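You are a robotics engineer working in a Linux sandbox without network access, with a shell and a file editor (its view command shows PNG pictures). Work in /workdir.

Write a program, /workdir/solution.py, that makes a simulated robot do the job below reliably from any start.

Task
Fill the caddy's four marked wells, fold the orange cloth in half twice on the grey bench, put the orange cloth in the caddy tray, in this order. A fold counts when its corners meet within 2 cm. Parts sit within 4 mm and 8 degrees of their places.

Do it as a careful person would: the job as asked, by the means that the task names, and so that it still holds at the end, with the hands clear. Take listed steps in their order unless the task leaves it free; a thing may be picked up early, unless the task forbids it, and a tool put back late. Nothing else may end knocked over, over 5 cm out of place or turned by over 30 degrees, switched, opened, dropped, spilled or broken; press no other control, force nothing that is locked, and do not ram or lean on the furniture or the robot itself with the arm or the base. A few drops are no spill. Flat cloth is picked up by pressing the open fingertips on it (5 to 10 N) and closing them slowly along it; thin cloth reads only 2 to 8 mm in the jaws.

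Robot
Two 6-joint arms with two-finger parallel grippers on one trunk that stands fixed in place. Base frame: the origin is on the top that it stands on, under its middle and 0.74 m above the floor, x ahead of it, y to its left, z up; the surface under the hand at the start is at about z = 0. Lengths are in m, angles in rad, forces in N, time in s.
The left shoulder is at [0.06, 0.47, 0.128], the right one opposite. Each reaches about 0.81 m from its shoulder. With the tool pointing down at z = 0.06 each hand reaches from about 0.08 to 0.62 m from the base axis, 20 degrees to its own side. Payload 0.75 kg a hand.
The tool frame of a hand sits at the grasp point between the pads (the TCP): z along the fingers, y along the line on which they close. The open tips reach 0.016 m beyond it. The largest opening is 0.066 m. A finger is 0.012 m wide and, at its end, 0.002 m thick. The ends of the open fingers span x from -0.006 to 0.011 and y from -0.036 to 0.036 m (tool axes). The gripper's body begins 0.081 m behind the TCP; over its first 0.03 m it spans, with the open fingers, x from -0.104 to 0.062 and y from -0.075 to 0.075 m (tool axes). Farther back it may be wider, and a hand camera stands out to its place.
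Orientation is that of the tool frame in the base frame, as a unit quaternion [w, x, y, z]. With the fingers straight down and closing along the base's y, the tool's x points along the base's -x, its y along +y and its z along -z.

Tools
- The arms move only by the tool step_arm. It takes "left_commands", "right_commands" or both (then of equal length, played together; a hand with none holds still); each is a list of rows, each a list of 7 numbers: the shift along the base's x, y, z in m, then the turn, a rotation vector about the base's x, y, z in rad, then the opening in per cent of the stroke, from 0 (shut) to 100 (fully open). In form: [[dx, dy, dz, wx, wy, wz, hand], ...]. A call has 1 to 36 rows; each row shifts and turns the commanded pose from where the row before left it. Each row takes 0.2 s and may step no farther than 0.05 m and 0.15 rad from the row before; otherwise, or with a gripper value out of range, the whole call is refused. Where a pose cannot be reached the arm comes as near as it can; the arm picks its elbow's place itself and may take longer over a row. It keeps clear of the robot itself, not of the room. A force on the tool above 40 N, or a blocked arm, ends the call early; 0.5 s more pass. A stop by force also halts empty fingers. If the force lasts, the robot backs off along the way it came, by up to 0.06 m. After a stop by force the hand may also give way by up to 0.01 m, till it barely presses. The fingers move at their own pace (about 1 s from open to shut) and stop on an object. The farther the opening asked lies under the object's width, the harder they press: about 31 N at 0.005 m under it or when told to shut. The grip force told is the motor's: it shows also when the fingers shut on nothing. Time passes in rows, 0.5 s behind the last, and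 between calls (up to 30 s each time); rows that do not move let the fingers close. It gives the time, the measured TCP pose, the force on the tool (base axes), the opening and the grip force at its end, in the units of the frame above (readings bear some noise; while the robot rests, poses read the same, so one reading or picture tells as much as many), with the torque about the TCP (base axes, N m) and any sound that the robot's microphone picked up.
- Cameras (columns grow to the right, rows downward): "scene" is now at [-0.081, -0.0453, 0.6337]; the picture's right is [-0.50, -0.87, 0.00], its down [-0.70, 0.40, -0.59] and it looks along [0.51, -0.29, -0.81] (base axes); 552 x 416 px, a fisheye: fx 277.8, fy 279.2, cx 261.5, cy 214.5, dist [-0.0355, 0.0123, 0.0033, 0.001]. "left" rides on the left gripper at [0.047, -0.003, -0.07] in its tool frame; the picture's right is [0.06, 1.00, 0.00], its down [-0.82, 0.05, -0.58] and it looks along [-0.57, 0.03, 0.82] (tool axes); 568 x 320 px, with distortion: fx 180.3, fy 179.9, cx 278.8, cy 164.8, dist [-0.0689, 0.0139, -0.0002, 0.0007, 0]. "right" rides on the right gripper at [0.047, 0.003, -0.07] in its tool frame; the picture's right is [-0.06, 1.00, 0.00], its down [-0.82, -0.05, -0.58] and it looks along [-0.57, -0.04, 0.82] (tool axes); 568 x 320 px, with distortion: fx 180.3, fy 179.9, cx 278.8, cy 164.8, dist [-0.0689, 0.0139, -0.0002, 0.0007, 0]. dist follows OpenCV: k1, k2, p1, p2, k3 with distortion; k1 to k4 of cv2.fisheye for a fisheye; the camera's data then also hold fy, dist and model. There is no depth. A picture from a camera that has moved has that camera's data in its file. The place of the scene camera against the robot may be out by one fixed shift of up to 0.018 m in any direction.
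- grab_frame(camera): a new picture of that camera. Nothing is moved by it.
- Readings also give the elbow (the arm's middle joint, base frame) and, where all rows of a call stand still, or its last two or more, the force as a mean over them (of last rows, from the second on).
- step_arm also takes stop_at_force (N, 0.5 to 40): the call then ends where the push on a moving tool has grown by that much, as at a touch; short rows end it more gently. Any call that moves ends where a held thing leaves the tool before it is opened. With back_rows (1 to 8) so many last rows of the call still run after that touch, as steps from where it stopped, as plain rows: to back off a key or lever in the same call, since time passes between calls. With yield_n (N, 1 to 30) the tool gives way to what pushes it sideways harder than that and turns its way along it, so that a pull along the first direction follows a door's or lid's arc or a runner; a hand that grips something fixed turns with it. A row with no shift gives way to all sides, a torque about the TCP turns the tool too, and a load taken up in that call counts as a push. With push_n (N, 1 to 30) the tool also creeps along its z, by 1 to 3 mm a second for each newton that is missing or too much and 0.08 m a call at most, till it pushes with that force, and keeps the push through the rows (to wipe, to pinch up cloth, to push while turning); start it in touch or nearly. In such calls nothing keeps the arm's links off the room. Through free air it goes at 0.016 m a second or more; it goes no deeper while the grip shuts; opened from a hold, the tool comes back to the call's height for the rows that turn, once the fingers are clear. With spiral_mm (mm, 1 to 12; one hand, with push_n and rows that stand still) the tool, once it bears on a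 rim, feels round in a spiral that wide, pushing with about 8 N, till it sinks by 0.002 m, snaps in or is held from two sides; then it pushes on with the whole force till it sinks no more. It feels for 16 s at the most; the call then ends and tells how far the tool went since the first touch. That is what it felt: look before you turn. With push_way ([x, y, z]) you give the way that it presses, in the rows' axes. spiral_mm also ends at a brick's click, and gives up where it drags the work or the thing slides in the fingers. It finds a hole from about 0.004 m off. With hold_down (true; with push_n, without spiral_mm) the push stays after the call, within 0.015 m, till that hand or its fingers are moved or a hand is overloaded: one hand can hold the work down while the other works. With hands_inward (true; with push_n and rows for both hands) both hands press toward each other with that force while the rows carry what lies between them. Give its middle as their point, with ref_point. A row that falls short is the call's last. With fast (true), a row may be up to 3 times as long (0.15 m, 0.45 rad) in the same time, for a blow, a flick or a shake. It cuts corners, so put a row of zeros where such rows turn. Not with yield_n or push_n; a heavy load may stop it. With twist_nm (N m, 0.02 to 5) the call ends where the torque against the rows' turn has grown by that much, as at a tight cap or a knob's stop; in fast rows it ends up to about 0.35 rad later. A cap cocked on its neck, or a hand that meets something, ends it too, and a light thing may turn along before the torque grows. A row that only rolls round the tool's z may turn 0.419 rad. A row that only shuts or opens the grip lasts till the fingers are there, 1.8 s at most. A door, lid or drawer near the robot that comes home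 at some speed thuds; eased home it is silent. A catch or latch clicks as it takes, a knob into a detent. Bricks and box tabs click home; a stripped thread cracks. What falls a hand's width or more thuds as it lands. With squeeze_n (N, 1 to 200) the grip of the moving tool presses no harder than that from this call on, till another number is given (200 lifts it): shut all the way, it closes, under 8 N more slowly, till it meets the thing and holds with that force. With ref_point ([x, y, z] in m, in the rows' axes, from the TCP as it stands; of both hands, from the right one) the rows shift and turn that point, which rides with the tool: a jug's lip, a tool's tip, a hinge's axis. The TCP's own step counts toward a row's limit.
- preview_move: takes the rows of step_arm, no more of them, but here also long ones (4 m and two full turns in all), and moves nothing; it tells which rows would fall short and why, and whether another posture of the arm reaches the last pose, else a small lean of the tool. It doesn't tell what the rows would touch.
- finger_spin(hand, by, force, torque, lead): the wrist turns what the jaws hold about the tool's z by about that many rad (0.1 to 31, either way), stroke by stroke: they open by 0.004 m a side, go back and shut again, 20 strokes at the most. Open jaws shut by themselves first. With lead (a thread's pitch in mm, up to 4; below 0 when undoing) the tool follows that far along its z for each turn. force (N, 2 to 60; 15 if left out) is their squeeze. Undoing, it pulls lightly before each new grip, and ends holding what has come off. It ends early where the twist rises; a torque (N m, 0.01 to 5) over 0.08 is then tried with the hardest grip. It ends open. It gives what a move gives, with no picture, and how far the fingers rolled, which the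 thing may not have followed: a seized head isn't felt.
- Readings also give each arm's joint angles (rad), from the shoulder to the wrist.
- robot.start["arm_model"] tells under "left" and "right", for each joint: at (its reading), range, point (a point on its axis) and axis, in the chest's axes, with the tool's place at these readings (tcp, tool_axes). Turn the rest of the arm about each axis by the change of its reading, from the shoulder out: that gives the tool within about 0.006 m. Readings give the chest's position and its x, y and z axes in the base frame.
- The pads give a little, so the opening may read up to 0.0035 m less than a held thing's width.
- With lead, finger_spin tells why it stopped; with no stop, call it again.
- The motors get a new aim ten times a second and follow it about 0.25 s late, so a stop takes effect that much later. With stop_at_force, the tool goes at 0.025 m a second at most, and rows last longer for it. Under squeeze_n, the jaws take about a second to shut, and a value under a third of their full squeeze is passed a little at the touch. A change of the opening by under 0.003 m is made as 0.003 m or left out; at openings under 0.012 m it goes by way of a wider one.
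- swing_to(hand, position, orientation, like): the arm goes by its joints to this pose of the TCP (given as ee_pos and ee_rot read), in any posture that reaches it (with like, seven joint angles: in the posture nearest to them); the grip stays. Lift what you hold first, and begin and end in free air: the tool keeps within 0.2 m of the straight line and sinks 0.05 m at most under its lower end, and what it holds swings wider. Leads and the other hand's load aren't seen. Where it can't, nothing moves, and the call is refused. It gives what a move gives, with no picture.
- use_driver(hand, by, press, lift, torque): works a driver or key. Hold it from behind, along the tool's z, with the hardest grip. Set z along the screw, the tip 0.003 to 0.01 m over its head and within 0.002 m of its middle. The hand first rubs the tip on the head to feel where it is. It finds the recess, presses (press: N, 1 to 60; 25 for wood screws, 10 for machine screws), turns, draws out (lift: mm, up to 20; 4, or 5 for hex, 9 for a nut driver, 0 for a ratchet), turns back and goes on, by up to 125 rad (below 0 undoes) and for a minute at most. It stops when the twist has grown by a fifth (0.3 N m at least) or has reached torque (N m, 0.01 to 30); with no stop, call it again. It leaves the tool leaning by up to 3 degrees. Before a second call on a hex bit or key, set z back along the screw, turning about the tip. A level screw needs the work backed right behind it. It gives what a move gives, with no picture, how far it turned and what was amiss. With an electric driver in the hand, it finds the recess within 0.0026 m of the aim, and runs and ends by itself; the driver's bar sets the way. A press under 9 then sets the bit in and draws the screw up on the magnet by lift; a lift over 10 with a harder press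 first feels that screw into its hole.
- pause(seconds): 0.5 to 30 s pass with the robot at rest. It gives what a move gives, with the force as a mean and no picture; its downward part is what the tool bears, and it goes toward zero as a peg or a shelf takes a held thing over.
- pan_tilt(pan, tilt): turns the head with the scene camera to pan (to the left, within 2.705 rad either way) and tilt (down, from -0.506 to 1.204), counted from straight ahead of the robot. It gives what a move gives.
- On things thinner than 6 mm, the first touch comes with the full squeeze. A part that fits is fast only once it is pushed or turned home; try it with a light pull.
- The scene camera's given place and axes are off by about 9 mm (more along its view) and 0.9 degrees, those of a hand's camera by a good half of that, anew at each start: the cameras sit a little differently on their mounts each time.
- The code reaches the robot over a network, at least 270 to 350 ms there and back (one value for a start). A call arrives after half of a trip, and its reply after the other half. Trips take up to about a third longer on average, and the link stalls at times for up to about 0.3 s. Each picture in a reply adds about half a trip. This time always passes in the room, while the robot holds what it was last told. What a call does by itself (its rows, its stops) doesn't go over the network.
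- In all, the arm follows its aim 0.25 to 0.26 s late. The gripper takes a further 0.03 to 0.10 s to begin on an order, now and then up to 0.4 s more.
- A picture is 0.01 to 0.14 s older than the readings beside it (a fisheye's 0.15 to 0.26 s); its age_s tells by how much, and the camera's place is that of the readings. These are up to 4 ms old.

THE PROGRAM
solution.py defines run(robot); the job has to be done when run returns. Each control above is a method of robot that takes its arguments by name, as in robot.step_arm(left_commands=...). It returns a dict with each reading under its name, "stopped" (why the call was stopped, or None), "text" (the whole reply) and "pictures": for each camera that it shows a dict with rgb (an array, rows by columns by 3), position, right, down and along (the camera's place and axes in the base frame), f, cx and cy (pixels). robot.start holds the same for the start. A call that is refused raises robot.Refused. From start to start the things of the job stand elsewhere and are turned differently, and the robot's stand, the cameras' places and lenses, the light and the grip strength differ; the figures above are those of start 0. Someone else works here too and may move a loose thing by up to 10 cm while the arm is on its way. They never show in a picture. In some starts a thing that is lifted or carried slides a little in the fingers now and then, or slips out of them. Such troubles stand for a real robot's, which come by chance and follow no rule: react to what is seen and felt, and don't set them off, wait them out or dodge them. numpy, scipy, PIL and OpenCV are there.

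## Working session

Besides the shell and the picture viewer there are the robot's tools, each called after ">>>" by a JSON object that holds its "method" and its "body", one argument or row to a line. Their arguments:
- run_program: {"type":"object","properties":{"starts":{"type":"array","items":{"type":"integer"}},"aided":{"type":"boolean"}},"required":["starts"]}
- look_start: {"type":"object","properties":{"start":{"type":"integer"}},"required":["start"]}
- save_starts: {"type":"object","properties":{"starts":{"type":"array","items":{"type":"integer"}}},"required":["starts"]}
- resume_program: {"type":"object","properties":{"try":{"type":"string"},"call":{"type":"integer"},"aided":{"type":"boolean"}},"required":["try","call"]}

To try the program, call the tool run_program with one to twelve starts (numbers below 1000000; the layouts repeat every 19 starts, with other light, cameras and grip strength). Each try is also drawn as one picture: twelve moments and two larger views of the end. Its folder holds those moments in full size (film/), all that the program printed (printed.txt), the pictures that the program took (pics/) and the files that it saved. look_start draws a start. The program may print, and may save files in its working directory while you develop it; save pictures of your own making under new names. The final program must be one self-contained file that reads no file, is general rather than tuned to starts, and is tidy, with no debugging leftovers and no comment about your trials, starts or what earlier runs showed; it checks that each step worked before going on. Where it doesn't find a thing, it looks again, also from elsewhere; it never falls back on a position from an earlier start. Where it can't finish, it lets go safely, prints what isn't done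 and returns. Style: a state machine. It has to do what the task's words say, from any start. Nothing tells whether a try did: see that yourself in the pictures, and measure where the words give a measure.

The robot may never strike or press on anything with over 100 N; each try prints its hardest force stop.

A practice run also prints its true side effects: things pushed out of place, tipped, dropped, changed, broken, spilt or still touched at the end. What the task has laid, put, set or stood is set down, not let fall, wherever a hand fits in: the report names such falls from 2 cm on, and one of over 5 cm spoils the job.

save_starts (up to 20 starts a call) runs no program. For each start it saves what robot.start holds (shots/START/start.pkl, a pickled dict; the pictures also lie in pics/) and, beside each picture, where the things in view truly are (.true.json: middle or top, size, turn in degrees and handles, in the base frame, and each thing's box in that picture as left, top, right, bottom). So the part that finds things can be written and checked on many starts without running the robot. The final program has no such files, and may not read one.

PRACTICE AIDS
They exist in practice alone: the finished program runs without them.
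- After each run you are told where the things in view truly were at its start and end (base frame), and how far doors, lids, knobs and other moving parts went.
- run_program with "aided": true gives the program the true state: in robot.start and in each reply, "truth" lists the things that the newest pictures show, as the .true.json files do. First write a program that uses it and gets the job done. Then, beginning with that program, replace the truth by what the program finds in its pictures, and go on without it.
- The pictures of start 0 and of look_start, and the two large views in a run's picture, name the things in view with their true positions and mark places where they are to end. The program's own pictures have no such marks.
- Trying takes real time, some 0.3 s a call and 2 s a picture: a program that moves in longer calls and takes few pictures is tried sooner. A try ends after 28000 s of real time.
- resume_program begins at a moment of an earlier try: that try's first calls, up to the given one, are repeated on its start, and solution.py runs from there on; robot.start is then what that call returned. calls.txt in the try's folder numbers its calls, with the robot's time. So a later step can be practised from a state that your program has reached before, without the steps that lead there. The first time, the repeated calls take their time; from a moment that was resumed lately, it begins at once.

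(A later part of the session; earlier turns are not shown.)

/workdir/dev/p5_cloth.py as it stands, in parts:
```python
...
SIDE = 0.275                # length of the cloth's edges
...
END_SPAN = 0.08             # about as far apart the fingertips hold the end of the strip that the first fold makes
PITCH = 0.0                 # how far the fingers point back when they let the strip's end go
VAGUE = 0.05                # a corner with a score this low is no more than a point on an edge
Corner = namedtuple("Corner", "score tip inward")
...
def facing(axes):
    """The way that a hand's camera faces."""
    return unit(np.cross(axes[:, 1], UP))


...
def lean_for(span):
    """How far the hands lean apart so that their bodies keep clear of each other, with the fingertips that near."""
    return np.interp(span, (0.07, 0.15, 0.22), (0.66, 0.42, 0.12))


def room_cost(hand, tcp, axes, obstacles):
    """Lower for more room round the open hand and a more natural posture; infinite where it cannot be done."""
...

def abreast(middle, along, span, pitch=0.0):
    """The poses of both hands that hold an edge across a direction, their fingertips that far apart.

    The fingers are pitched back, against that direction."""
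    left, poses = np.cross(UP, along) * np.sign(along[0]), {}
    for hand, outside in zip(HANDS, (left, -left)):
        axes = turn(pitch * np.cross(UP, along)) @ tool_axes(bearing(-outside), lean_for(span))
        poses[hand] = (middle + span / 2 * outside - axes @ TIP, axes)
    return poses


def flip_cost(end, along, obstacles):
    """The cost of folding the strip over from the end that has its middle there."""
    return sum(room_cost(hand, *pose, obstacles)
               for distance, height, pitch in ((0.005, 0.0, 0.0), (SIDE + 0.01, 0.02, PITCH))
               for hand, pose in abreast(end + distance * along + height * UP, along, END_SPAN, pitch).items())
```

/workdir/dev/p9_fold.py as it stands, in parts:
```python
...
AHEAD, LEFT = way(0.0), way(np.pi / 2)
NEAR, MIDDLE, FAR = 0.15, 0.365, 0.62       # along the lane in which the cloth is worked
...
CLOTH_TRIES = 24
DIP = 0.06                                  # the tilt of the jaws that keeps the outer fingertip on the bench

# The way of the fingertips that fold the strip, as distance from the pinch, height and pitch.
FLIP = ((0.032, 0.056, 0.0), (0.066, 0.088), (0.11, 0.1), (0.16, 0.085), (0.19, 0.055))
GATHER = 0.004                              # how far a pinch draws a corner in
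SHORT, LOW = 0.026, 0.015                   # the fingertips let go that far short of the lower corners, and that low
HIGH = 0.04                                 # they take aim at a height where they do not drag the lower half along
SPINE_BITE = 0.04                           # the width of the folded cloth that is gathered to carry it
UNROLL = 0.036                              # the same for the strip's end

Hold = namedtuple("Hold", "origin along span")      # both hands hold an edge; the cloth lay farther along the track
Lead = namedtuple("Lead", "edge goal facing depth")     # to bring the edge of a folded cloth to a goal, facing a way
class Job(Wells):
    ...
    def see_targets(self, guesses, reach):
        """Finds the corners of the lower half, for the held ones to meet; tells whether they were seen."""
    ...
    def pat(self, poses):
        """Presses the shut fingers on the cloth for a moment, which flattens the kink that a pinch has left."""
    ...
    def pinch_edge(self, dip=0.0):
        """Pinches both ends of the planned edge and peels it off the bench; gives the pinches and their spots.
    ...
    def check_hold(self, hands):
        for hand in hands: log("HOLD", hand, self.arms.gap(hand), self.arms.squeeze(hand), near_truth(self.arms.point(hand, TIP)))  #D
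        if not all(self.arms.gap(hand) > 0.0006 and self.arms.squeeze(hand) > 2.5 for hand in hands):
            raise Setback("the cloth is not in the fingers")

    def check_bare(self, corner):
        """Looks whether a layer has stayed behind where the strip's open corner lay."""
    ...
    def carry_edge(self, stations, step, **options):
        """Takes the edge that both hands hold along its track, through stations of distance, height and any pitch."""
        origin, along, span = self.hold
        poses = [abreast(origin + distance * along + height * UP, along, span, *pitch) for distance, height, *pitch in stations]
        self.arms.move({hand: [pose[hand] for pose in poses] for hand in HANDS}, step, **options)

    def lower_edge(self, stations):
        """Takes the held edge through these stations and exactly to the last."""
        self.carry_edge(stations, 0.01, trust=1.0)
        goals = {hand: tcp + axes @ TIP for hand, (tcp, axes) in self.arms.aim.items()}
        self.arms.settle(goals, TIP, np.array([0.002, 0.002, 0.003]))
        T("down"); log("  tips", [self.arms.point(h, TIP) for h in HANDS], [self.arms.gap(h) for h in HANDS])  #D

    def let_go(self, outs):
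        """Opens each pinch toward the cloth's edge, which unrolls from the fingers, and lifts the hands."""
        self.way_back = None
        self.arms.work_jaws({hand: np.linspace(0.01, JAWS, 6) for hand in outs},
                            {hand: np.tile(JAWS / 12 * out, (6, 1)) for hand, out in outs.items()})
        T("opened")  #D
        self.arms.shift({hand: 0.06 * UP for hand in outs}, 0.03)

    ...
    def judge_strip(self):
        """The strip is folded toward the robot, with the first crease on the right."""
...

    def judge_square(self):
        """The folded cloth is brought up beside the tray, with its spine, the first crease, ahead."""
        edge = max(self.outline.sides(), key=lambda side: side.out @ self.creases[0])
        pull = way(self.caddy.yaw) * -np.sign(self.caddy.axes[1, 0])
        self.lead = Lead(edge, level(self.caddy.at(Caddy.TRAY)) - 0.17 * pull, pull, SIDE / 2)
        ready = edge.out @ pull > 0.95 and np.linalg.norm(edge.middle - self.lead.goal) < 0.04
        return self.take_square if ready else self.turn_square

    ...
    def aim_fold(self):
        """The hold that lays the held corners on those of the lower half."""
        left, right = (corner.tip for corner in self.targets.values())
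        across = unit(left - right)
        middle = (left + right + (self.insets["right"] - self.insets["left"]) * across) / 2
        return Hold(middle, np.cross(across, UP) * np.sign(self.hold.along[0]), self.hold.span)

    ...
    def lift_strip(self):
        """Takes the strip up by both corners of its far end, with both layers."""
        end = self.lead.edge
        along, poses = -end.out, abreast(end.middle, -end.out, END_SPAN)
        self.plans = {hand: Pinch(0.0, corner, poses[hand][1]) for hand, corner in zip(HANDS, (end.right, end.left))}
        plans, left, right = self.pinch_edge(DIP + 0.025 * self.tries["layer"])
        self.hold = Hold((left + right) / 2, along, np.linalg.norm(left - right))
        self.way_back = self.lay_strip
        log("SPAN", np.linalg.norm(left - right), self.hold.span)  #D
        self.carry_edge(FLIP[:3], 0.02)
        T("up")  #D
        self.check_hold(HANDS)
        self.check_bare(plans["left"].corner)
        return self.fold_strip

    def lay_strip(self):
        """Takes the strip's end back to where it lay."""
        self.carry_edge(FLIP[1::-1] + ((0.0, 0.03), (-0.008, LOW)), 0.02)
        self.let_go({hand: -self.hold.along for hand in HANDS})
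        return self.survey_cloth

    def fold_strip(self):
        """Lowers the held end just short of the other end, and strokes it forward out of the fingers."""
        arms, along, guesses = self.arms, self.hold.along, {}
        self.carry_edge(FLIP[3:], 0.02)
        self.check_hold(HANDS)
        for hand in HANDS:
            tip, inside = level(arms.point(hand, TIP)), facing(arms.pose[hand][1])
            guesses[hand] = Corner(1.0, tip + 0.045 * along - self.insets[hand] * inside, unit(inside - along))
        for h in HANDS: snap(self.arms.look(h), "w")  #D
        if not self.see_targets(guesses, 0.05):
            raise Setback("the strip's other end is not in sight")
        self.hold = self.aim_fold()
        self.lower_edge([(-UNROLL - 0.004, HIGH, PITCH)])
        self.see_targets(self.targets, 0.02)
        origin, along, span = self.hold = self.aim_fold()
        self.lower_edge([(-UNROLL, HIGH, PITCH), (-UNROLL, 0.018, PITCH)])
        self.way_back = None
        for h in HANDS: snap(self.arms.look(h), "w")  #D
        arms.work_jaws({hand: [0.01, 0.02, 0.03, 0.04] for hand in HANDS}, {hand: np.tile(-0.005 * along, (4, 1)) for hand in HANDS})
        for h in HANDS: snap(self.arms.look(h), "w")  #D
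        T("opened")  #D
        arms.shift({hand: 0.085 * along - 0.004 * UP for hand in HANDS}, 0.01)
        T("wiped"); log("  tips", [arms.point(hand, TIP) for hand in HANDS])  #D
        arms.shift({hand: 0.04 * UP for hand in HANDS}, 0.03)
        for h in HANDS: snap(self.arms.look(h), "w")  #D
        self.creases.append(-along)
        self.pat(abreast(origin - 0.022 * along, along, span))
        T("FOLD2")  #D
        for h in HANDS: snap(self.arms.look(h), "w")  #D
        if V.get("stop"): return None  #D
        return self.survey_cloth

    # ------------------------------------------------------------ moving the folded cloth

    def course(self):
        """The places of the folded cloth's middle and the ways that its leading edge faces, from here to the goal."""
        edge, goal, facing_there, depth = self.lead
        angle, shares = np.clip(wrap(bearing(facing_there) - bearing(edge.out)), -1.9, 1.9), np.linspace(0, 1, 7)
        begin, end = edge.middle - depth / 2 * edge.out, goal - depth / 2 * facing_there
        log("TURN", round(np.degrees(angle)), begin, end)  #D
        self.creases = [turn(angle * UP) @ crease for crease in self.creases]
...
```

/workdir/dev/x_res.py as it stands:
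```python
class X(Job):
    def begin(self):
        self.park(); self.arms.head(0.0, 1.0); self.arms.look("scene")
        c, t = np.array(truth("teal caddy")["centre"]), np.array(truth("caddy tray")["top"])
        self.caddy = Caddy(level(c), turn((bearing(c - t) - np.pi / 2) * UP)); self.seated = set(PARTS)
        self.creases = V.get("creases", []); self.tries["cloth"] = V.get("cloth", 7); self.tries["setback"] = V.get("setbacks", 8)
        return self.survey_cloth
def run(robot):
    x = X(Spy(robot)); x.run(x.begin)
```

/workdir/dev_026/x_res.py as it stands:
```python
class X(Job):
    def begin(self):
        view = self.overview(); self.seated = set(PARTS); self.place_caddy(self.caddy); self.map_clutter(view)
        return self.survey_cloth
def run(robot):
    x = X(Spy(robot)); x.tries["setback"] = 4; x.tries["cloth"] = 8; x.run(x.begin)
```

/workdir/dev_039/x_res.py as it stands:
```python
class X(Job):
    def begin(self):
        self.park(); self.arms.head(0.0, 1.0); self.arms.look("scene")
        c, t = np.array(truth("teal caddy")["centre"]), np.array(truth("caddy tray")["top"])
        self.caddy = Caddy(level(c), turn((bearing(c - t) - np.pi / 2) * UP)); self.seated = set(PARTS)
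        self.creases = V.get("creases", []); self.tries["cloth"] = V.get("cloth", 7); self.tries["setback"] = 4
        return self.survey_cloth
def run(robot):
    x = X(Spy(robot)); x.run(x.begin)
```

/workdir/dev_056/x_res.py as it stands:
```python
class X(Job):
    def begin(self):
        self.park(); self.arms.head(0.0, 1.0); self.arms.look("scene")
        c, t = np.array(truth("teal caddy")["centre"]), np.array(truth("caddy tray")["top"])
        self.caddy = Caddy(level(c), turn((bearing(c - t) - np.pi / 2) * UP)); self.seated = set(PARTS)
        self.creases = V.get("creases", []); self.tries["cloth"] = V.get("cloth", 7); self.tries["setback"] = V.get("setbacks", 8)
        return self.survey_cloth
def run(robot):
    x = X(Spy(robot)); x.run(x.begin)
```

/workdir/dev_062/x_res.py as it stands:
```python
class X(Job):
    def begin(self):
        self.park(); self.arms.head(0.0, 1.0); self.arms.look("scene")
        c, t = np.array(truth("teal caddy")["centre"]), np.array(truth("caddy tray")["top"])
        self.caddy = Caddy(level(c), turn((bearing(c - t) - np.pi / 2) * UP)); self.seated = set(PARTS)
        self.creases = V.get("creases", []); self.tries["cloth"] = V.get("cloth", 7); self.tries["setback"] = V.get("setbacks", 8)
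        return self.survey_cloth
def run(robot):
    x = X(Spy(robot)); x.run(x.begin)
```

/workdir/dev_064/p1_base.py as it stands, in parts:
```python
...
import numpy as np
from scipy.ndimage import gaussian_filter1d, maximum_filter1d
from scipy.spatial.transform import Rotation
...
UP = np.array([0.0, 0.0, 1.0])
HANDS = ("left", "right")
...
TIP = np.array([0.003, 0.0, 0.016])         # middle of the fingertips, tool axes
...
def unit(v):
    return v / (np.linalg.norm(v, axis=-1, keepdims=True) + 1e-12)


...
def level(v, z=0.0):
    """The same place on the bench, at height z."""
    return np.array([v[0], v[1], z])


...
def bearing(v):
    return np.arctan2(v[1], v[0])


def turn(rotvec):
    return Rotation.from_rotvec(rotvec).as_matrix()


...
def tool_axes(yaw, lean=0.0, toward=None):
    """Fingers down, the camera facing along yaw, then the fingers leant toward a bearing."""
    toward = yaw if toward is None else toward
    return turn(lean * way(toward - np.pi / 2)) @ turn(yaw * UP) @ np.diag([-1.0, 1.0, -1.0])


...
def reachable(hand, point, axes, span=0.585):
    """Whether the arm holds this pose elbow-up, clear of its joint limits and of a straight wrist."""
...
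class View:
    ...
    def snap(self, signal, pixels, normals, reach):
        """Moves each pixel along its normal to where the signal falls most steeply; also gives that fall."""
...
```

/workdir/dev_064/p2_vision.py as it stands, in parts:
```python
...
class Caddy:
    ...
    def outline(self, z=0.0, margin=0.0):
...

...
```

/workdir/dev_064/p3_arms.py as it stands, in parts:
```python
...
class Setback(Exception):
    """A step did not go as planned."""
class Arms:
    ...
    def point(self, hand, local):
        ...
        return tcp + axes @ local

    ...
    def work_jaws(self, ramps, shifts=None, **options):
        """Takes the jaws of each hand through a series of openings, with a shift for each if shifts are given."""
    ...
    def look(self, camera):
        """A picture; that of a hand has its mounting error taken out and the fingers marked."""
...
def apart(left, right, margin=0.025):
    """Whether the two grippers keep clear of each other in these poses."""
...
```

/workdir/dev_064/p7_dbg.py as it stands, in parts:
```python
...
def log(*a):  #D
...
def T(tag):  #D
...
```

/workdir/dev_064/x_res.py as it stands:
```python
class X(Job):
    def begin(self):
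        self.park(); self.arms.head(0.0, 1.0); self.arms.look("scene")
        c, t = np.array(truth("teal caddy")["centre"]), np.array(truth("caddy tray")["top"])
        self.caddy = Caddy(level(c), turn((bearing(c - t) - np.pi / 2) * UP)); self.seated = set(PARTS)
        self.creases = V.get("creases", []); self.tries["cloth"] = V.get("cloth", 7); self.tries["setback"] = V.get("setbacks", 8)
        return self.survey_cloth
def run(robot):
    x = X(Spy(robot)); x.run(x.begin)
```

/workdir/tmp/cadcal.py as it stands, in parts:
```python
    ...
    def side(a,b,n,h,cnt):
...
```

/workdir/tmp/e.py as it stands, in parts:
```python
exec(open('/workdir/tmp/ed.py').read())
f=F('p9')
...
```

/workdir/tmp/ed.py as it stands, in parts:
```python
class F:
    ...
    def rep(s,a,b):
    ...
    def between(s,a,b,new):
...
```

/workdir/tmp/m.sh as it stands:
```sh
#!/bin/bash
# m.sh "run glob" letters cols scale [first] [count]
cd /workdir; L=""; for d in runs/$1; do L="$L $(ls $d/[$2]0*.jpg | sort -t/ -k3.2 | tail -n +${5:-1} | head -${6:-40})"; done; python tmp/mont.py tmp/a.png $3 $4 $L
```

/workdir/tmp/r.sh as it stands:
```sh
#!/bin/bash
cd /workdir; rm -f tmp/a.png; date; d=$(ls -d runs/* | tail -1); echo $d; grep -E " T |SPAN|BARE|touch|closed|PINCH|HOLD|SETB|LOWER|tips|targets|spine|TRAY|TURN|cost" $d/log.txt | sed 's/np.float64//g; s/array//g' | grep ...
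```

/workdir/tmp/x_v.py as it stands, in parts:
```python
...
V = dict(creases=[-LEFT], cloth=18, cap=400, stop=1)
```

```bash
cd /workdir; for r in 040 041 046 047 048 049 050 051 052 053; do echo "== $r"; grep -E " T |PINCH|MIDDLE|SETB" runs/${r}_start7/log.txt | sed 's/np.float64//g; s/array//g' | grep -v "T survey" | tail -9 | cut -c1-140; done; head -30 dev/x_c.py | tail -24 | cut -c1-200
```

```text
== 040
#15 MIDDLE [0.3914 0.1349 0.    ] true [0.3872 0.2095 0.0052] 0.27627919891316494
#15 T before 0.49 0.018 [252 206   3] [251 205   1] [526 214   6] [520 213  11] meet [2, 7]
#20 T pinched 0.42 0.036 [261 177   3] [258 177   1] [518 201   5] [506 196   9] meet [3, 13]
#22 T up 0.41 0.061 [259 178   3] [257 178   1] [514 192   5] [502 188   8] meet [2, 13]
#23 T hang 0.12 0.195 [293 180  43] [300 159  25] [339 163  30] [353 162  46] meet [21, 28, 39, 50, 57, 62]
#25 T half 0.19 0.119 [316 190   1] [322 157   1] [345 172   1] [370 176   6] meet [25, 27, 33, 34, 51, 56]
#27 T down 0.27 0.054 [358 187   1] [362 152   1] [361 158   1] [383 167   2] meet [6, 23, 25, 29, 32, 35]
#28 T opened 0.28 0.052 [353 187   1] [360 152   1] [359 158   1] [382 167   1] meet [6, 24, 26, 29, 35, 35]
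#29 T FOLD2 0.28 0.049 [354 187   1] [360 152   1] [359 158   1] [382 167   1] meet [6, 24, 26, 29, 34, 35]
== 041
#57 T touch end 0.27 0.021 [480 188   6] [461 181  16] [455 190   2] [453 193   4] meet [4, 17, 18, 22, 25, 27]
#58 T stroked end 0.27 0.018 [489 184   4] [472 178  11] [463 187   1] [461 191   2] meet [4, 16, 19, 19, 26, 28]
#59 T after end 0.27 0.021 [487 188   4] [468 182  15] [462 190   1] [460 193   2] meet [3, 17, 18, 22, 25, 27]
#66 T touch spine 0.27 0.019 [483 191   4] [465 184  15] [455 193   1] [455 196   3] meet [3, 19, 19, 22, 28, 28]
#67 T stroked spine 0.27 0.018 [538 161   5] [519 158  15] [511 169   1] [512 172   3] meet [3, 19, 19, 21, 28, 28]
#68 T after spine 0.28 0.019 [539 161   5] [520 158  15] [512 169   1] [513 172   3] meet [3, 19, 19, 21, 28, 28]
#74 T touch end 0.28 0.019 [538 161   4] [519 158  15] [511 170   1] [513 172   3] meet [3, 19, 20, 22, 27, 28]
#75 T stroked end 0.27 0.018 [561 145   4] [543 144  15] [535 158   1] [537 160   3] meet [3, 20, 21, 21, 28, 29]
#76 T after end 0.28 0.019 [561 150   5] [542 149  15] [534 162   1] [536 164   3] meet [3, 20, 20, 21, 28, 29]
== 046
#28 T pinched 0.42 0.019 [269 212   3] [268 209   1] [516 212   4] [507 212  13] meet [3, 12]
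#30 PINCH [0.3882 0.1895 0.    ] [0.3879 0.1101 0.    ] 79 [(0.0027, 6.7), (0.0044, 8.5)]
#31 T up 0.43 0.04 [260 211   3] [261 210   1] [511 200   4] [501 200  12] meet [2, 12]
#32 T hang 0.1 0.172 [316 222  37] [325 177  10] [333 183   9] [336 206  36] meet [10, 25, 35, 40, 50, 53]
#34 T half 0.19 0.102 [322 208   1] [348 170   1] [350 175   2] [351 190   4] meet [5, 15, 20, 34, 43, 46]
#36 T down 0.26 0.038 [366 209   1] [359 168   2] [361 170   1] [385 197   4] meet [3, 22, 36, 39, 39, 41]
#37 T opened 0.29 0.031 [368 210   1] [359 168   2] [361 170   1] [386 198   3] meet [3, 21, 37, 40, 40, 42]
#38 T FOLD2 0.29 0.03 [368 211   1] [359 168   2] [361 170   1] [386 198   3] meet [3, 22, 37, 40, 41, 43]
#42 T END 0.29 0.03 [368 211   1] [359 168   2] [361 170   1] [386 198   3] meet [3, 22, 37, 40, 41, 43]
== 047
#28 T pinched 0.39 0.03 [283 212   3] [276 205   1] [517 204   4] [503 209  11] meet [10, 16]
#30 PINCH [0.3904 0.1907 0.    ] [0.3884 0.1118 0.    ] 79 [(0.0042, 8.7), (0.004, 8.5)]
#31 T up 0.41 0.05 [278 210   3] [271 204   1] [507 209   5] [493 212  12] meet [9, 15]
#32 T hang 0.1 0.184 [326 216  51] [332 204  32] [336 212  32] [348 219  52] meet [8, 21, 22, 23, 24, 29]
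#34 T half 0.16 0.11 [326 197  12] [341 184   1] [340 194   1] [382 206   5] meet [10, 18, 22, 43, 46, 57]
#36 T down 0.23 0.05 [367 205   8] [357 185   1] [363 197   1] [401 216   1] meet [11, 13, 23, 36, 42, 53]
#37 T opened 0.27 0.033 [368 205   5] [356 185   1] [363 196   1] [400 216   1] meet [11, 13, 23, 34, 42, 53]
#38 T FOLD2 0.27 0.031 [368 205   5] [357 185   1] [363 196   1] [400 216   1] meet [11, 12, 23, 34, 42, 53]
#42 T END 0.27 0.031 [368 205   5] [357 185   1] [363 196   1] [400 216   1] meet [11, 12, 23, 34, 42, 53]
== 048
#19 T FOLD2 0.28 0.062 [474 211  31] [370 123  11] [520 220   5] [515 218  11] meet [8, 46, 53]
#19   T t 506.9
#21 T FOLD2 0.28 0.062 [475 210  30] [370 123  11] [520 220   5] [515 218  11] meet [8, 45, 52]
#23 T waited 0.27 0.061 [477 210  30] [374 124  20] [520 220   5] [515 218  11] meet [8, 43, 50]
#30 T pressed 0.28 0.04 [385 117  12] [369 117   1] [519 221   5] [514 220  12] meet [8, 19]
#31   T F [-0.1, 0.2, 13.0]
#32   T F [-1.7, 0.8, 13.0]
#33 T pressed long 0.28 0.039 [385 117  12] [369 117   1] [519 221   5] [514 220  12] meet [8, 19]
#35 T released 0.29 0.045 [379 125  45] [365 121   3] [519 221   5] [515 220  12] meet [8, 44]
== 049
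#21 T peeled 0.4 0.045 [334 208  24] [312 193   6] [540 216   5] [534 215  10] meet [7, 32]
#21 PINCH 70 {'left': (0.02710580133958452), 'right': (0.029847604790718792)} [(0.004, 32.8), (0.0063, 27.3)]
#24 T hang 0.09 0.283 [194 194 262] [175 187 243] [202 214  41] [204 231  65] meet [27, 29]
#25 T touchdown 0.14 0.211 [330 193 183] [306 182 169] [257 169   1] [292 201   1] meet [29, 47]
#26 T trailed 0.33 0.112 [449 193  90] [429 184  72] [269 169   1] [304 207   3] meet [28, 51]
#27 T short 0.29 0.072 [371 191  50] [351 183  33] [269 169   1] [303 207   3] meet [27, 51, 61]
#33 T down 0.26 0.037 [328 175  16] [307 162   4] [268 168   1] [302 208   3] meet [27, 39, 43, 46, 52, 62]
#35 T opened 0.28 0.03 [306 177   4] [292 161   4] [261 169   1] [298 207   2] meet [21, 31, 32, 45, 46, 53]
#36 T FOLD2 0.28 0.03 [306 177   4] [292 161   4] [261 169   1] [298 207   3] meet [21, 31, 32, 45, 46, 53]
== 050
#11 T before 0.49 0.018 [252 206   3] [251 205   1] [526 214   6] [520 213  11] meet [2, 7]
#15 T pinched 0.47 0.02 [250 201   6] [251 201   3] [525 211   6] [519 210  11] meet [3, 7]
#17 T peeled 0.45 0.038 [262 186  22] [265 182   1] [535 218   5] [529 217  10] meet [7, 21]
#18 T hang 0.39 0.116 [288 157  97] [283 116  68] [507 218   5] [502 216  10] meet [7, 50]
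#21 T hang 0.24 0.216 [309 140 197] [313 104 176] [461 177   6] [459 173  11] meet [6, 41]
#24 T hang 0.1 0.32 [248 134 305] [259  90 284] [306 165  43] [316 163  45] meet [10, 49]
#27 T tilted 0.1 0.32 [244 134 301] [262  91 277] [311 172  44] [321 169  46] meet [10, 52]
== 051
#13 T before 0.49 0.018 [252 206   3] [251 205   1] [526 214   6] [520 213  11] meet [2, 7]
#15 SETBACK the arm fell short of its aim
== 052
#13 T before 0.49 0.018 [252 206   3] [251 205   1] [526 214   6] [520 213  11] meet [2, 7]
#19 T arched 0.48 0.019 [252 204   1] [255 205   1] [524 213   6] [518 212  10] meet [3, 7]
#22 SETBACK stopped in row 4 (left hand): the force on the tool passed its limit at 40 N (the readings are from after the stop); the command
== 053
#20 T peeled 0.43 0.042 [295 209  35] [295 202  28] [527 216   5] [521 215  11] meet [8, 9]
#20 PINCH 67 {'left': (0.02639420569723731), 'right': (0.0324783452798839)} [(0.0032, 32.8), (0.0034, 33.0)] [([0.2956, 0.1867, 0.0253]), ([
#22 T hang 0.07 0.31 [194 193 304] [195 186 296] [206 219  49] [212 213  54] meet [9, 10]
#23 T way0 0.44 0.036 [495 192  23] [495 185  16] [256 167   6] [274 177   3] meet [9, 20]
#26 T pressed 0.44 0.024 [499 189  14] [500 182   7] [260 171   5] [276 180   3] meet [9, 18]
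#28 T way1 0.29 0.069 [329 193  62] [330 186  55] [239 171   6] [256 181   3] meet [9, 19]
#33 T down 0.24 0.035 [273 173  26] [274 166  19] [236 170   1] [254 182   1] meet [9, 21, 31, 32, 42, 44]
#35 T opened 0.24 0.027 [245 168  21] [249 163  12] [231 167   1] [248 181   1] meet [11, 21, 21, 22, 24, 24]
#36 T FOLD2 0.25 0.03 [242 169  18] [248 166  11] [230 167   1] [247 180   1] meet [9, 17, 20, 20, 20, 21]
        return self.survey_cloth

    def judge_strip(self):
        global JAWS, CLOSING
        arms = self.arms
        end = min(self.outline.sides(), key=lambda side: side.out[0])
        poses = abreast(end.middle, AHEAD, 0.085)
        self.plans = {hand: Pinch(0.0, corner, poses[hand][1]) for hand, corner in zip(HANDS, (end.left, end.right))}
        plans = self.sight(self.plans)
        T("before")
        JAWS = V["jaws"]; CLOSING = np.linspace(JAWS, 0, 9)[1:]; bite = V["bite"]
        self.pinch({hand: pinch_at(plan, bite) for hand, plan in plans.items()},
                   {hand: V.get("adv", 1.0) * JAWS / 2 * sweep_of(plan) - V.get("pull", 0.003) * facing(plan.axes) for hand, plan in plans.items()})
        T("pinched")
        for h in HANDS: snap(arms.look(h), "w")
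        spots = {hand: level(arms.point(hand, TIP)) for hand in HANDS}
        self.insets = {hand: (spots[hand] - plan.corner.tip) @ facing(plan.axes) for hand, plan in plans.items()}
        arms.shift({hand: 0.035 * UP + 0.02 * sweep_of(plan) for hand, plan in plans.items()}, 0.015)
        span = np.linalg.norm(spots["left"] - spots["right"])
        T("peeled"); log("PINCH", round(1000 * span), self.insets, [(arms.gap(h), arms.squeeze(h)) for h in HANDS])
        snap(arms.look("left"), "w")
        self.hold = Hold(self.lane * LEFT, AHEAD, span + V.get("slack", 0.0), 1)
        less = bite - 0.035
        self.carry_edge([(0.33, 0.18)], 0.025)
```

```bash
cd /workdir; python - <<'EOF'
exec(open('/workdir/tmp/ed.py').read())
f=F('p5')
f.rep("PITCH = 0.0 ","PITCH = 0.65")
f.between("def abreast(", None, '''def abreast(middle, along, span, pitch=0.0):
    """The poses of both hands that hold an edge across a direction, their fingertips that far apart.

    The fingers are pitched back against that direction, as far as the arm's reach allows."""
    left, poses = np.cross(UP, along) * np.sign(along[0]), {}
    for hand, outside in zip(HANDS, (left, -left)):
        for angle in np.linspace(pitch, 0.0, 14):
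            axes = turn(angle * np.cross(UP, along)) @ tool_axes(bearing(-outside), lean_for(span))
            poses[hand] = (middle + span / 2 * outside - axes @ TIP, axes)
            if reachable(hand, *poses[hand]):
                break
    return poses


def flip_cost(end, along, obstacles):
    """The cost of folding the strip over from the end that has its middle there."""
    return 20 * end[1] + sum(
        room_cost(hand, *pose, obstacles) for distance, height in ((0.005, 0.0), (0.12, 0.02), (0.25, 0.02))
        for hand, pose in abreast(end + distance * along + height * UP, along, END_SPAN).items())
''')
f=F('p9')
f.between("FLIP = (", "GATHER =", '''FLIP = ((0.005, 0.065), (0.005, 0.1), (0.05, 0.105, 0.2))
''')
f.rep("UNROLL = 0.036 ","UNROLL = 0.03  ")
f.between("    def judge_strip(", "    def judge_square(", '''    def judge_strip(self):
        """The strip is folded away from the robot, with the first crease on the right."""
        sides, obstacles = self.outline.sides(), self.obstacles()
        end = max(sides, key=lambda side: side.out @ np.cross(self.creases[0], UP))
        along = unit(sides[[side is end for side in sides].index(True) - 2].middle - end.middle)
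        goals = np.array([[x, self.lane + y, 0.0] for y in np.arange(-0.04, 0.06, 0.01) for x in np.arange(0.15, 0.22, 0.01)])
        costs = np.minimum([flip_cost(goal, AHEAD, obstacles) for goal in goals], 15).reshape(10, -1)
        self.lead = Lead(end._replace(out=-along), goals[gaussian_filter(costs, 1.5, mode="nearest").argmin()], -AHEAD, SIDE)
        log("ENDCOST", flip_cost(end.middle, along, obstacles), end.middle, along, self.lead.goal, costs.min())  #D
        ready = along[0] > 0.95 and flip_cost(end.middle, along, obstacles) < costs.min() + 3
        return self.lift_strip if ready else self.turn_strip

''')
f.rep("zip(HANDS, (end.right, end.left))","zip(HANDS, (end.left, end.right))")
f.rep("self.carry_edge(FLIP[:3], 0.02)","self.carry_edge(FLIP, 0.02)")
f.between("    def lay_strip(", "    # ------------------------------------------------------------ moving the folded cloth", '''    def lay_strip(self):
        """Takes the strip's end back down."""
        self.carry_edge(((0.0, 0.08), (-0.03, 0.04), (-0.04, LOW)), 0.02)
        self.let_go({hand: -self.hold.along for hand in HANDS})
        return self.survey_cloth

    def fold_strip(self):
        """Lowers the held end just short of the other end, and strokes it forward out of the fingers."""
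        arms, along, guesses = self.arms, self.hold.along, {}
        for hand in HANDS:
            tip, inside = level(arms.point(hand, TIP)), facing(arms.pose[hand][1])
            guesses[hand] = Corner(1.0, tip + 0.12 * along - self.insets[hand] * inside, unit(inside - along))
        for h in HANDS: snap(self.arms.look(h), "w")  #D
        if not self.see_targets(guesses, 0.07):
            raise Setback("the strip's other end is not in sight")
        self.hold = self.aim_fold()
        self.carry_edge([(-UNROLL - 0.045, 0.085, PITCH * 0.7)], 0.02)
        self.lower_edge([(-UNROLL - 0.004, HIGH, PITCH)])
        self.check_hold(HANDS)
        self.see_targets(self.targets, 0.03)
        origin, along, span = self.hold = self.aim_fold()
        self.lower_edge([(-UNROLL, HIGH, PITCH), (-UNROLL, 0.022, PITCH)])
        self.way_back = None
        for h in HANDS: snap(self.arms.look(h), "w")  #D
        apart_up = np.sin(PITCH) * UP - np.cos(PITCH) * along
        arms.work_jaws({hand: [0.01, 0.02] for hand in HANDS}, {hand: np.tile(0.005 * apart_up, (2, 1)) for hand in HANDS})
        for h in HANDS: snap(self.arms.look(h), "w")  #D
        T("opened"); log("  tips", [arms.point(hand, TIP) for hand in HANDS])  #D
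        self.carry_edge([(0.022, 0.024, PITCH)], 0.01, trust=1.0)
        T("wiped"); log("  tips", [arms.point(hand, TIP) for hand in HANDS])  #D
        self.carry_edge([(0.022, 0.06, PITCH)], 0.03)
        for h in HANDS: snap(self.arms.look(h), "w")  #D
        self.creases.append(-along)
        self.pat(abreast(origin - 0.022 * along, along, span))
        T("FOLD2")  #D
        for h in HANDS: snap(self.arms.look(h), "w")  #D
        if V.get("stop"): return None  #D
        return self.survey_cloth

''')
f=F('p1')
f.rep("gaussian_filter1d,","gaussian_filter, gaussian_filter1d,")
EOF
tmp/rel.sh "dict(creases=[-LEFT], cloth=18, cap=400, stop=1)" x_res.py; sed -i 's/SPAN|BARE|/SPAN|BARE|ENDC|/' tmp/r.sh
```

```text
2115 solution.py
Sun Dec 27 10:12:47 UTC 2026
```

>>> {"method": "resume_program", "body": {
  "try": "031_start7",
  "call": 251,
  "aided": true
}}

```text
start 7: the program ran to its end; ended at 660 s after 103 calls; force stops 0; side effects: none; picture: runs/067_start7/film.png
truly, at the start (base frame, m): teal caddy middle [0.529, -0.148, 0.014], turned 85.0 degrees; small spray bottle middle [0.457, 0.096, 0.05], turned 63.0 degrees; lens brush middle [0.273, -0.11, 0.048], turned 42.0 degrees; swab tube middle [0.235, -0.026, 0.04], turned -132.0 degrees; air duster can middle [0.123, -0.139, 0.05], turned 26.0 degrees; orange cloth middle [0.307, 0.12, 0.019], its own corners [[0.244, 0.206, 0.03], [0.286, 0.12, 0.001], [0.255, 0.084, 0.006], [0.375, 0.183, 0.001]], 26% lying open; grey bench top [0.341, -0.025, 0.0], turned -90.0 degrees; caddy tray top [0.557, -0.151, 0.004], turned 85.0 degrees; white panel meter middle [0.326, -0.36, 0.021], turned -90.0 degrees; black panel meter middle [0.246, -0.36, 0.021], turned -90.0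 degrees; grey panel meter middle [0.406, -0.36, 0.021], turned -90.0 degrees; yellow patch lead middle [0.326, 0.434, 0.003]; purple patch lead middle [0.238, 0.434, 0.003]; black pointer knob middle [0.298, -0.438, 0.01], turned -90.0 degrees; red mushroom head middle [0.364, -0.438, 0.013], turned -90.0 degrees; blue pointer knob middle [0.237, -0.438, 0.01], turned -90.0 degrees
truly, at the end (base frame, m): teal caddy middle [0.528, -0.149, 0.014], turned 84.0 degrees; small spray bottle middle [0.423, -0.214, 0.054], turned 43.0 degrees; lens brush middle [0.428, -0.163, 0.052], turned 48.0 degrees; swab tube middle [0.433, -0.117, 0.044], turned -123.0 degrees; air duster can middle [0.437, -0.067, 0.054], turned 7.0 degrees; orange cloth middle [0.276, 0.098, 0.005], its own corners [[0.147, 0.175, 0.013], [0.175, 0.106, 0.001], [0.422, 0.144, 0.005], [0.41, 0.151, 0.012]], 48% lying open; grey bench top [0.341, -0.025, 0.0], turned -90.0 degrees; caddy tray top [0.556, -0.151, 0.004], turned 84.0 degrees; blue pointer knob middle [0.237, -0.438, 0.01], turned -90.0 degrees; black pointer knob middle [0.298, -0.438, 0.01], turned -90.0 degrees; purple network plug middle [0.217, 0.569, 0.007], turned 0.0 degrees; purple patch lead middle [0.238, 0.434, 0.003]; purple network plug middle [0.259, 0.569, 0.007], turned 0.0 degrees; black panel meter middle [0.246, -0.36, 0.021], turned -90.0 degrees; yellow network plug middle [0.305, 0.569, 0.007], turned 0.0 degrees; red mushroom head middle [0.364, -0.438, 0.013], turned -90.0 degrees
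Not done: the cloth is not folded twice; the cloth is not in the tray
```

```bash
cd /workdir; tmp/r.sh w; tmp/m.sh "$(basename $(ls -d runs/* | tail -1))" w 4 0.65 >/dev/null
```

```text
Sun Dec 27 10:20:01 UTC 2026
runs/067_start7
#7 ENDCOST inf [0.2602 0.1359 0.    ] [0.9993 0.0361 0.    ] [0.19  0.105 0.   ] 2.8839062725267888
#7 TURN -2 [0.3976 0.1409 0.    ] [0.3275 0.105  0.    ]
#7   costs [(64.9), (1.1)]
#16 ENDCOST 2.5225790115085602 [0.191  0.0966 0.    ] [0.9981 0.0623 0.    ] [0.19 0.11 0.  ] 2.7788503687347585
#22 T before 0.5 0.017 [178 167   3] [179 167   1] [455 183   5] [449 182  10] meet [2, 7]
#26 touch left [-2.4  1.1 -1.8]
#26 touch right [-2.5  0.8 -0.1]
#27 closed left [-1.8 24.6  2.4] 0.0027
#27 closed right [ -4.2 -22.8   3.6] 0.0078
#28 T peeled 0.45 0.034 [225 173  25] [202 164   1] [459 182   5] [453 182  10] meet [7, 34]
#28 PINCH 70 {'left': (0.021263846654841535), 'right': (0.0239466063446898)} [(0.96), (0.85)]
#28 HOLD left 0.0025 3.2 (0, ([-2, 23, -3]))
#28 HOLD right 0.0015 28.1 (1, ([-26,  97, -13]))
#28 SPAN 0.06957604236210978 0.06957604236210978
#29 T up 0.39 0.114 [252 169 107] [199  93   1] [436 188   5] [430 187  11] meet [8]
#29 HOLD left 0.0025 3.5 (0, ([-4, 22,  0]))
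#29 HOLD right 0.0015 28.8 (0, ([-12,  96,  -2]))
#30 BARE 0.0 0.0
#33 LOWER unseen
#33 SETBACK the strip's other end is not in sight
#35 T opened 0.5 0.019 [150 154   1] [159 152   1] [429 186   5] [419 187  12] meet [9, 12]
#39 ENDCOST inf [0.1644 0.0909 0.    ] [0.9925 0.1226 0.    ] [0.19  0.105 0.   ] 2.8839062725267888
#39 TURN -7 [0.3009 0.1078 0.    ] [0.3275 0.105  0.    ]
#39   costs [(2.8), (0.6)]
#48 ENDCOST 3.0806521395359003 [0.1781 0.1043 0.    ] [ 1.     -0.0029  0.    ] [0.19  0.095 0.   ] 2.8839062725267888
#54 T before 0.5 0.019 [173 172   4] [182 171   1] [458 165   5] [447 169  13] meet [9, 14]
#58 touch left [-1.6  1.  -2.3]
#58 touch right [-2.2 -0.4  0.1]
#59 closed left [-0.5 25.   1.4] 0.0021
#59 closed right [ -4.4 -22.6   3.3] 0.0017
#60 T peeled 0.46 0.037 [213 171  27] [179 163   1] [451 162   5] [440 166  13] meet [14, 43]
#60 PINCH 71 {'left': (0.01961312011519434), 'right': (0.02404634080128194)} [(0.52), (0.65)]
#60 HOLD left 0.0021 32.9 (0, ([-3, 29, -3]))
#60 HOLD right 0.0017 32.8 (0, ([ -1, 104,   5]))
#60 SPAN 0.07098534501826703 0.07098534501826703
#61 T up 0.37 0.116 [246 170 107] [193  92   1] [433 166   5] [422 170  13] meet [14]
#61 HOLD left 0.0021 32.9 (0, ([-4, 29,  1]))
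#61 HOLD right 0.0017 32.6 (0, ([ -6, 103,   0]))
#62 BARE 0.0 0.0
#65 LOWER unseen
#65 SETBACK the strip's other end is not in sight
#67 T opened 0.49 0.02 [144 169   1] [163 129   1] [428 168   5] [415 173  12] meet [15, 44]
#71 ENDCOST inf [0.1584 0.101  0.    ] [0.9999 0.0156 0.    ] [0.19  0.105 0.   ] 2.8839062725267888
#71 TURN -1 [0.2959 0.1032 0.    ] [0.3275 0.105  0.    ]
#71   costs [(2.2), (0.6)]
#80 ENDCOST 3.4327099328707518 [0.1755 0.1075 0.    ] [ 0.9998 -0.02    0.    ] [0.19  0.095 0.   ] 2.8839062725267888
#86 T before 0.5 0.02 [170 176   1] [185 136   1] [454 164   5] [442 170  12] meet [15, 42]
#90 touch left [-0.9  1.8 -2.9]
#90 touch right [-4.3 -1.9  1.7]
#91 closed left [ 1.1 27.   1.8] 0.0021
#91 closed right [ -7.2 -22.3   4.6] 0.0027
#92 T peeled 0.42 0.037 [221 178  32] [199 132   2] [451 160   5] [439 166  12] meet [15, 59]
#92 PINCH 65 {'left': (0.01845982761339235), 'right': (0.027021117642351693)} [(0.75), (0.16)]
#92 HOLD left 0.0021 28.8 (0, ([ 4, 28,  4]))
#92 HOLD right 0.0025 12.0 (1, ([-26,  56, -14]))
#92 SPAN 0.0646302112634922 0.0646302112634922
#93 T up 0.35 0.122 [259 174 111] [208  74   1] [428 157   5] [416 162  12] meet [14]
#93 HOLD left 0.0019 28.2 (0, ([ 4, 27,  5]))
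#93 HOLD right 0.0025 12.6 (0, ([-1, 97,  2]))
#94 BARE 0.0 0.0
#97 LOWER unseen
#97 SETBACK the strip's other end is not in sight
#99 T opened 0.48 0.02 [146 175  11] [175 106   1] [422 144   5] [410 151  12] meet [15]
#103 T LAST 0.48 0.021 [147 175  13] [175 106   1] [422 144   5] [410 151  12] meet [15]
```

View /workdir/tmp/a.png

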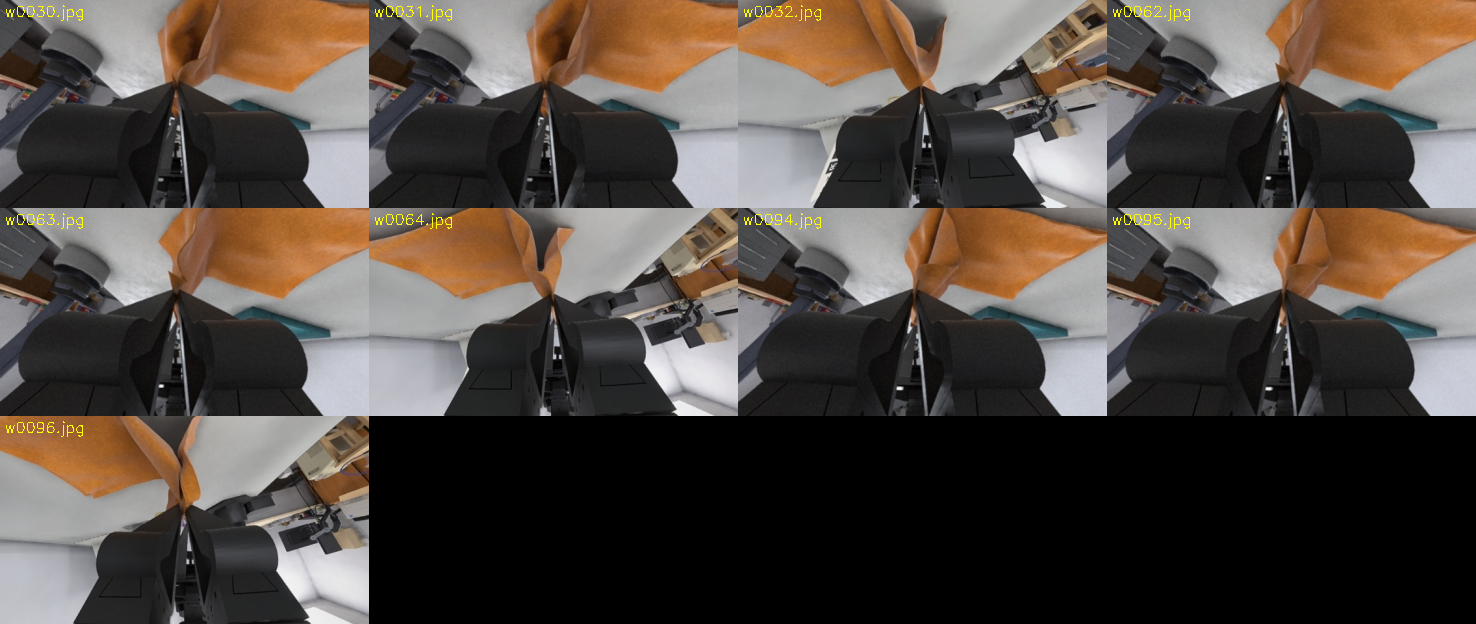

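```bash
cd /workdir; python - <<'EOF'
exec(open('/workdir/tmp/ed.py').read())
f=F('p9')
f.between("FLIP = (", "GATHER =", '''FLIP = ((0.03, 0.055), (0.0, 0.095), (0.07, 0.11, 0.1), (0.125, 0.09, 0.35), (0.155, 0.055, PITCH))
''')
f.rep("DIP = 0.06 ","DIP = 0.1  ")
f.between("        plans, left, right = self.pinch_edge(DIP", "    def lay_strip(", '''        plans, left, right = self.pinch_edge(DIP + 0.025 * self.tries["layer"])
        self.hold, self.way_back = Hold((left + right) / 2, along, np.linalg.norm(left - right)), self.lay_strip
        self.carry_edge([(0.035, 0.045)], 0.02)
        T("up")  #D
        self.check_hold(HANDS)
        self.check_bare(plans["left"].corner)
        return self.fold_strip

''')
f.rep("self.carry_edge(((0.0, 0.08), (-0.03, 0.04), (-0.04, LOW)), 0.02)","self.carry_edge(((0.0, 0.045), (-0.015, LOW)), 0.02)")
f.between("        arms, along, guesses = self.arms, self.hold.along, {}\n        for hand in HANDS:\n            tip, inside = level(arms.point(hand, TIP)), facing(arms.pose[hand][1])\n            guesses[hand] = Corner(1.0, tip + 0.12", "        self.lower_edge([(-UNROLL - 0.004", '''        arms, (origin, along, span), guesses = self.arms, self.hold, {}
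        self.hold = Hold(origin + (NEAR - origin[0]) * along, along, span)
        self.carry_edge(FLIP, 0.02)
        T("over")  #D
        for hand in HANDS:
            tip, inside = level(arms.point(hand, TIP)), facing(arms.pose[hand][1])
            guesses[hand] = Corner(1.0, tip + 0.06 * along - self.insets[hand] * inside, unit(inside - along))
        for h in HANDS: snap(self.arms.look(h), "w")  #D
        if not self.see_targets(guesses, 0.05):
            raise Setback("the strip's other end is not in sight")
        self.hold = self.aim_fold()
''')
f.rep("for x in np.arange(0.15, 0.22, 0.01)])","for x in (0.22,)])")
f.rep("flip_cost(end.middle, along, obstacles) < costs.min() + 3","flip_cost(end.middle, along, obstacles) < costs.min() + 5")
f=F('p5')
f.between("def flip_cost(", None, '''def flip_cost(end, along, obstacles):
    """The cost of folding the strip over from the end that has its middle there."""
    places = [end + 0.005 * along] + [end + (x - end[0]) * along + 0.02 * UP for x in (0.2, 0.39)]
    return 20 * end[1] + sum(room_cost(hand, *pose, obstacles)
                             for place in places for hand, pose in abreast(place, along, END_SPAN).items())
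''')
EOF
tmp/rel.sh "dict(creases=[-LEFT], cloth=18, cap=200, stop=1)" x_res.py
```

```text
2115 solution.py
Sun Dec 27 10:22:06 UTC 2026
```

>>> {"method": "resume_program", "body": {
  "try": "031_start7",
  "call": 251,
  "aided": true
}}

```text
start 7: the program ran to its end; ended at 582 s after 61 calls; force stops 0; side effects: none; picture: runs/068_start7/film.png
truly, at the start (base frame, m): teal caddy middle [0.529, -0.148, 0.014], turned 85.0 degrees; small spray bottle middle [0.457, 0.096, 0.05], turned 63.0 degrees; lens brush middle [0.273, -0.11, 0.048], turned 42.0 degrees; swab tube middle [0.235, -0.026, 0.04], turned -132.0 degrees; air duster can middle [0.123, -0.139, 0.05], turned 26.0 degrees; orange cloth middle [0.307, 0.12, 0.019], its own corners [[0.244, 0.206, 0.03], [0.286, 0.12, 0.001], [0.255, 0.084, 0.006], [0.375, 0.183, 0.001]], 26% lying open; grey bench top [0.341, -0.025, 0.0], turned -90.0 degrees; caddy tray top [0.557, -0.151, 0.004], turned 85.0 degrees; white panel meter middle [0.326, -0.36, 0.021], turned -90.0 degrees; black panel meter middle [0.246, -0.36, 0.021], turned -90.0 degrees; grey panel meter middle [0.406, -0.36, 0.021], turned -90.0 degrees; yellow patch lead middle [0.326, 0.434, 0.003]; purple patch lead middle [0.238, 0.434, 0.003]; black pointer knob middle [0.298, -0.438, 0.01], turned -90.0 degrees; red mushroom head middle [0.364, -0.438, 0.013], turned -90.0 degrees; blue pointer knob middle [0.237, -0.438, 0.01], turned -90.0 degrees
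truly, at the end (base frame, m): teal caddy middle [0.528, -0.149, 0.014], turned 84.0 degrees; small spray bottle middle [0.423, -0.214, 0.054], turned 43.0 degrees; lens brush middle [0.428, -0.163, 0.052], turned 48.0 degrees; swab tube middle [0.433, -0.117, 0.044], turned -123.0 degrees; air duster can middle [0.437, -0.067, 0.054], turned 7.0 degrees; orange cloth middle [0.252, 0.104, 0.007], its own corners [[0.13, 0.17, 0.012], [0.138, 0.108, 0.001], [0.382, 0.17, 0.005], [0.374, 0.171, 0.013]], 44% lying open; grey bench top [0.341, -0.025, 0.0], turned -90.0 degrees; caddy tray top [0.556, -0.151, 0.004], turned 84.0 degrees; purple patch lead middle [0.238, 0.434, 0.003]; yellow patch lead middle [0.326, 0.434, 0.003]; purple network plug middle [0.259, 0.569, 0.007], turned 0.0 degrees
Not done: the cloth is not folded twice; the cloth is not in the tray
```

```bash
cd /workdir; tmp/r.sh w; tmp/m.sh "$(basename $(ls -d runs/* | tail -1))" w 4 0.65 >/dev/null
```

```text
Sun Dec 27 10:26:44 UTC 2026
runs/068_start7
#7 ENDCOST 3.2409721216721077 [0.2602 0.1359 0.    ] [0.9993 0.0361 0.    ] [0.22  0.125 0.   ] 2.765651601292953
#13 T before 0.49 0.018 [252 206   3] [251 205   1] [526 214   6] [520 213  11] meet [2, 7]
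#17 touch left [-2.1  0.5 -2.8]
#17 touch right [-1.4 -1.9 -0.9]
#18 closed left [-1.4 26.   3.2] 0.0036
#18 closed right [ -3.3 -22.3   4.1] 0.009
#19 T peeled 0.42 0.036 [295 212  34] [292 204  18] [529 210   5] [523 211  11] meet [8, 18]
#19 PINCH 74 {'left': (0.021334898233879827), 'right': (0.0233613403264572)} [(0.95), (0.8)]
#19 HOLD left 0.0021 32.8 (1, ([-5, 17, -9]))
#19 HOLD right 0.0021 6.1 (1, ([-3, 98, -1]))
#20 T up 0.39 0.059 [313 212  56] [310 206  44] [529 210   5] [523 211  11] meet [8, 13]
#20 HOLD left 0.0021 33.2 (1, ([-5, 19, -5]))
#20 HOLD right 0.0021 5.9 (1, ([-8, 98, -3]))
#21 BARE 0.0 0.2222222222222222
#22 T over 0.27 0.067 [308 212  67] [303 208  60] [373 223   5] [365 223  12] meet [9, 10]
#26 LOWER unseen
#26 SETBACK the strip's other end is not in sight
#28 T opened 0.46 0.02 [111 195   4] [124 201   1] [373 223   5] [365 223  12] meet [10, 14]
#32 ENDCOST inf [0.1264 0.1369 0.    ] [0.9956 0.0938 0.    ] [0.22  0.125 0.   ] 2.765651601292953
#32 TURN -5 [0.2633 0.1499 0.    ] [0.3575 0.125  0.    ]
#32   costs [(6.4), (1.0)]
#41 ENDCOST 2.7454324250599718 [0.206  0.1153 0.    ] [0.9988 0.0493 0.    ] [0.22  0.125 0.   ] 2.765651601292953
#47 T before 0.49 0.018 [189 180   5] [203 186   1] [469 191   5] [462 192  12] meet [9, 15]
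#50 touch left [-1.4  1.6 -4. ]
#50 touch right [-1.4 -1.9 -1.6]
#51 closed left [ 1.5 25.7  2.1] 0.0019
#51 closed right [ -2.6 -22.3   3.1] 0.0067
#52 T peeled 0.43 0.034 [241 189  34] [228 185   1] [469 191   5] [461 192  12] meet [10, 35]
#52 PINCH 68 {'left': (0.018376689274030387), 'right': (0.022369134366546816)} [(0.12), (0.64)]
#52 HOLD left 0.0019 33.5 (0, ([ 3, 29,  6]))
#52 HOLD right 0.0019 33.2 (1, ([-21, 103, -14]))
#53 T up 0.42 0.054 [260 187  53] [223 172   1] [469 191   5] [461 192  12] meet [10, 65]
#53 HOLD left 0.0019 32.7 (0, ([ 0, 30,  6]))
#53 HOLD right 0.0019 32.7 (1, ([-45,  91, -32]))
#54 BARE 0.0 0.2222222222222222
#55 T over 0.3 0.071 [302 186  66] [207 101   3] [382 172   5] [373 173  12] meet [11]
#58 LOWER unseen
#58 SETBACK the strip's other end is not in sight
#60 T opened 0.44 0.032 [130 170  12] [138 108   1] [382 170   5] [374 171  13] meet [11, 63]
#61 T LAST 0.44 0.032 [130 170  12] [138 108   1] [382 170   5] [374 171  13] meet [11, 63]
```

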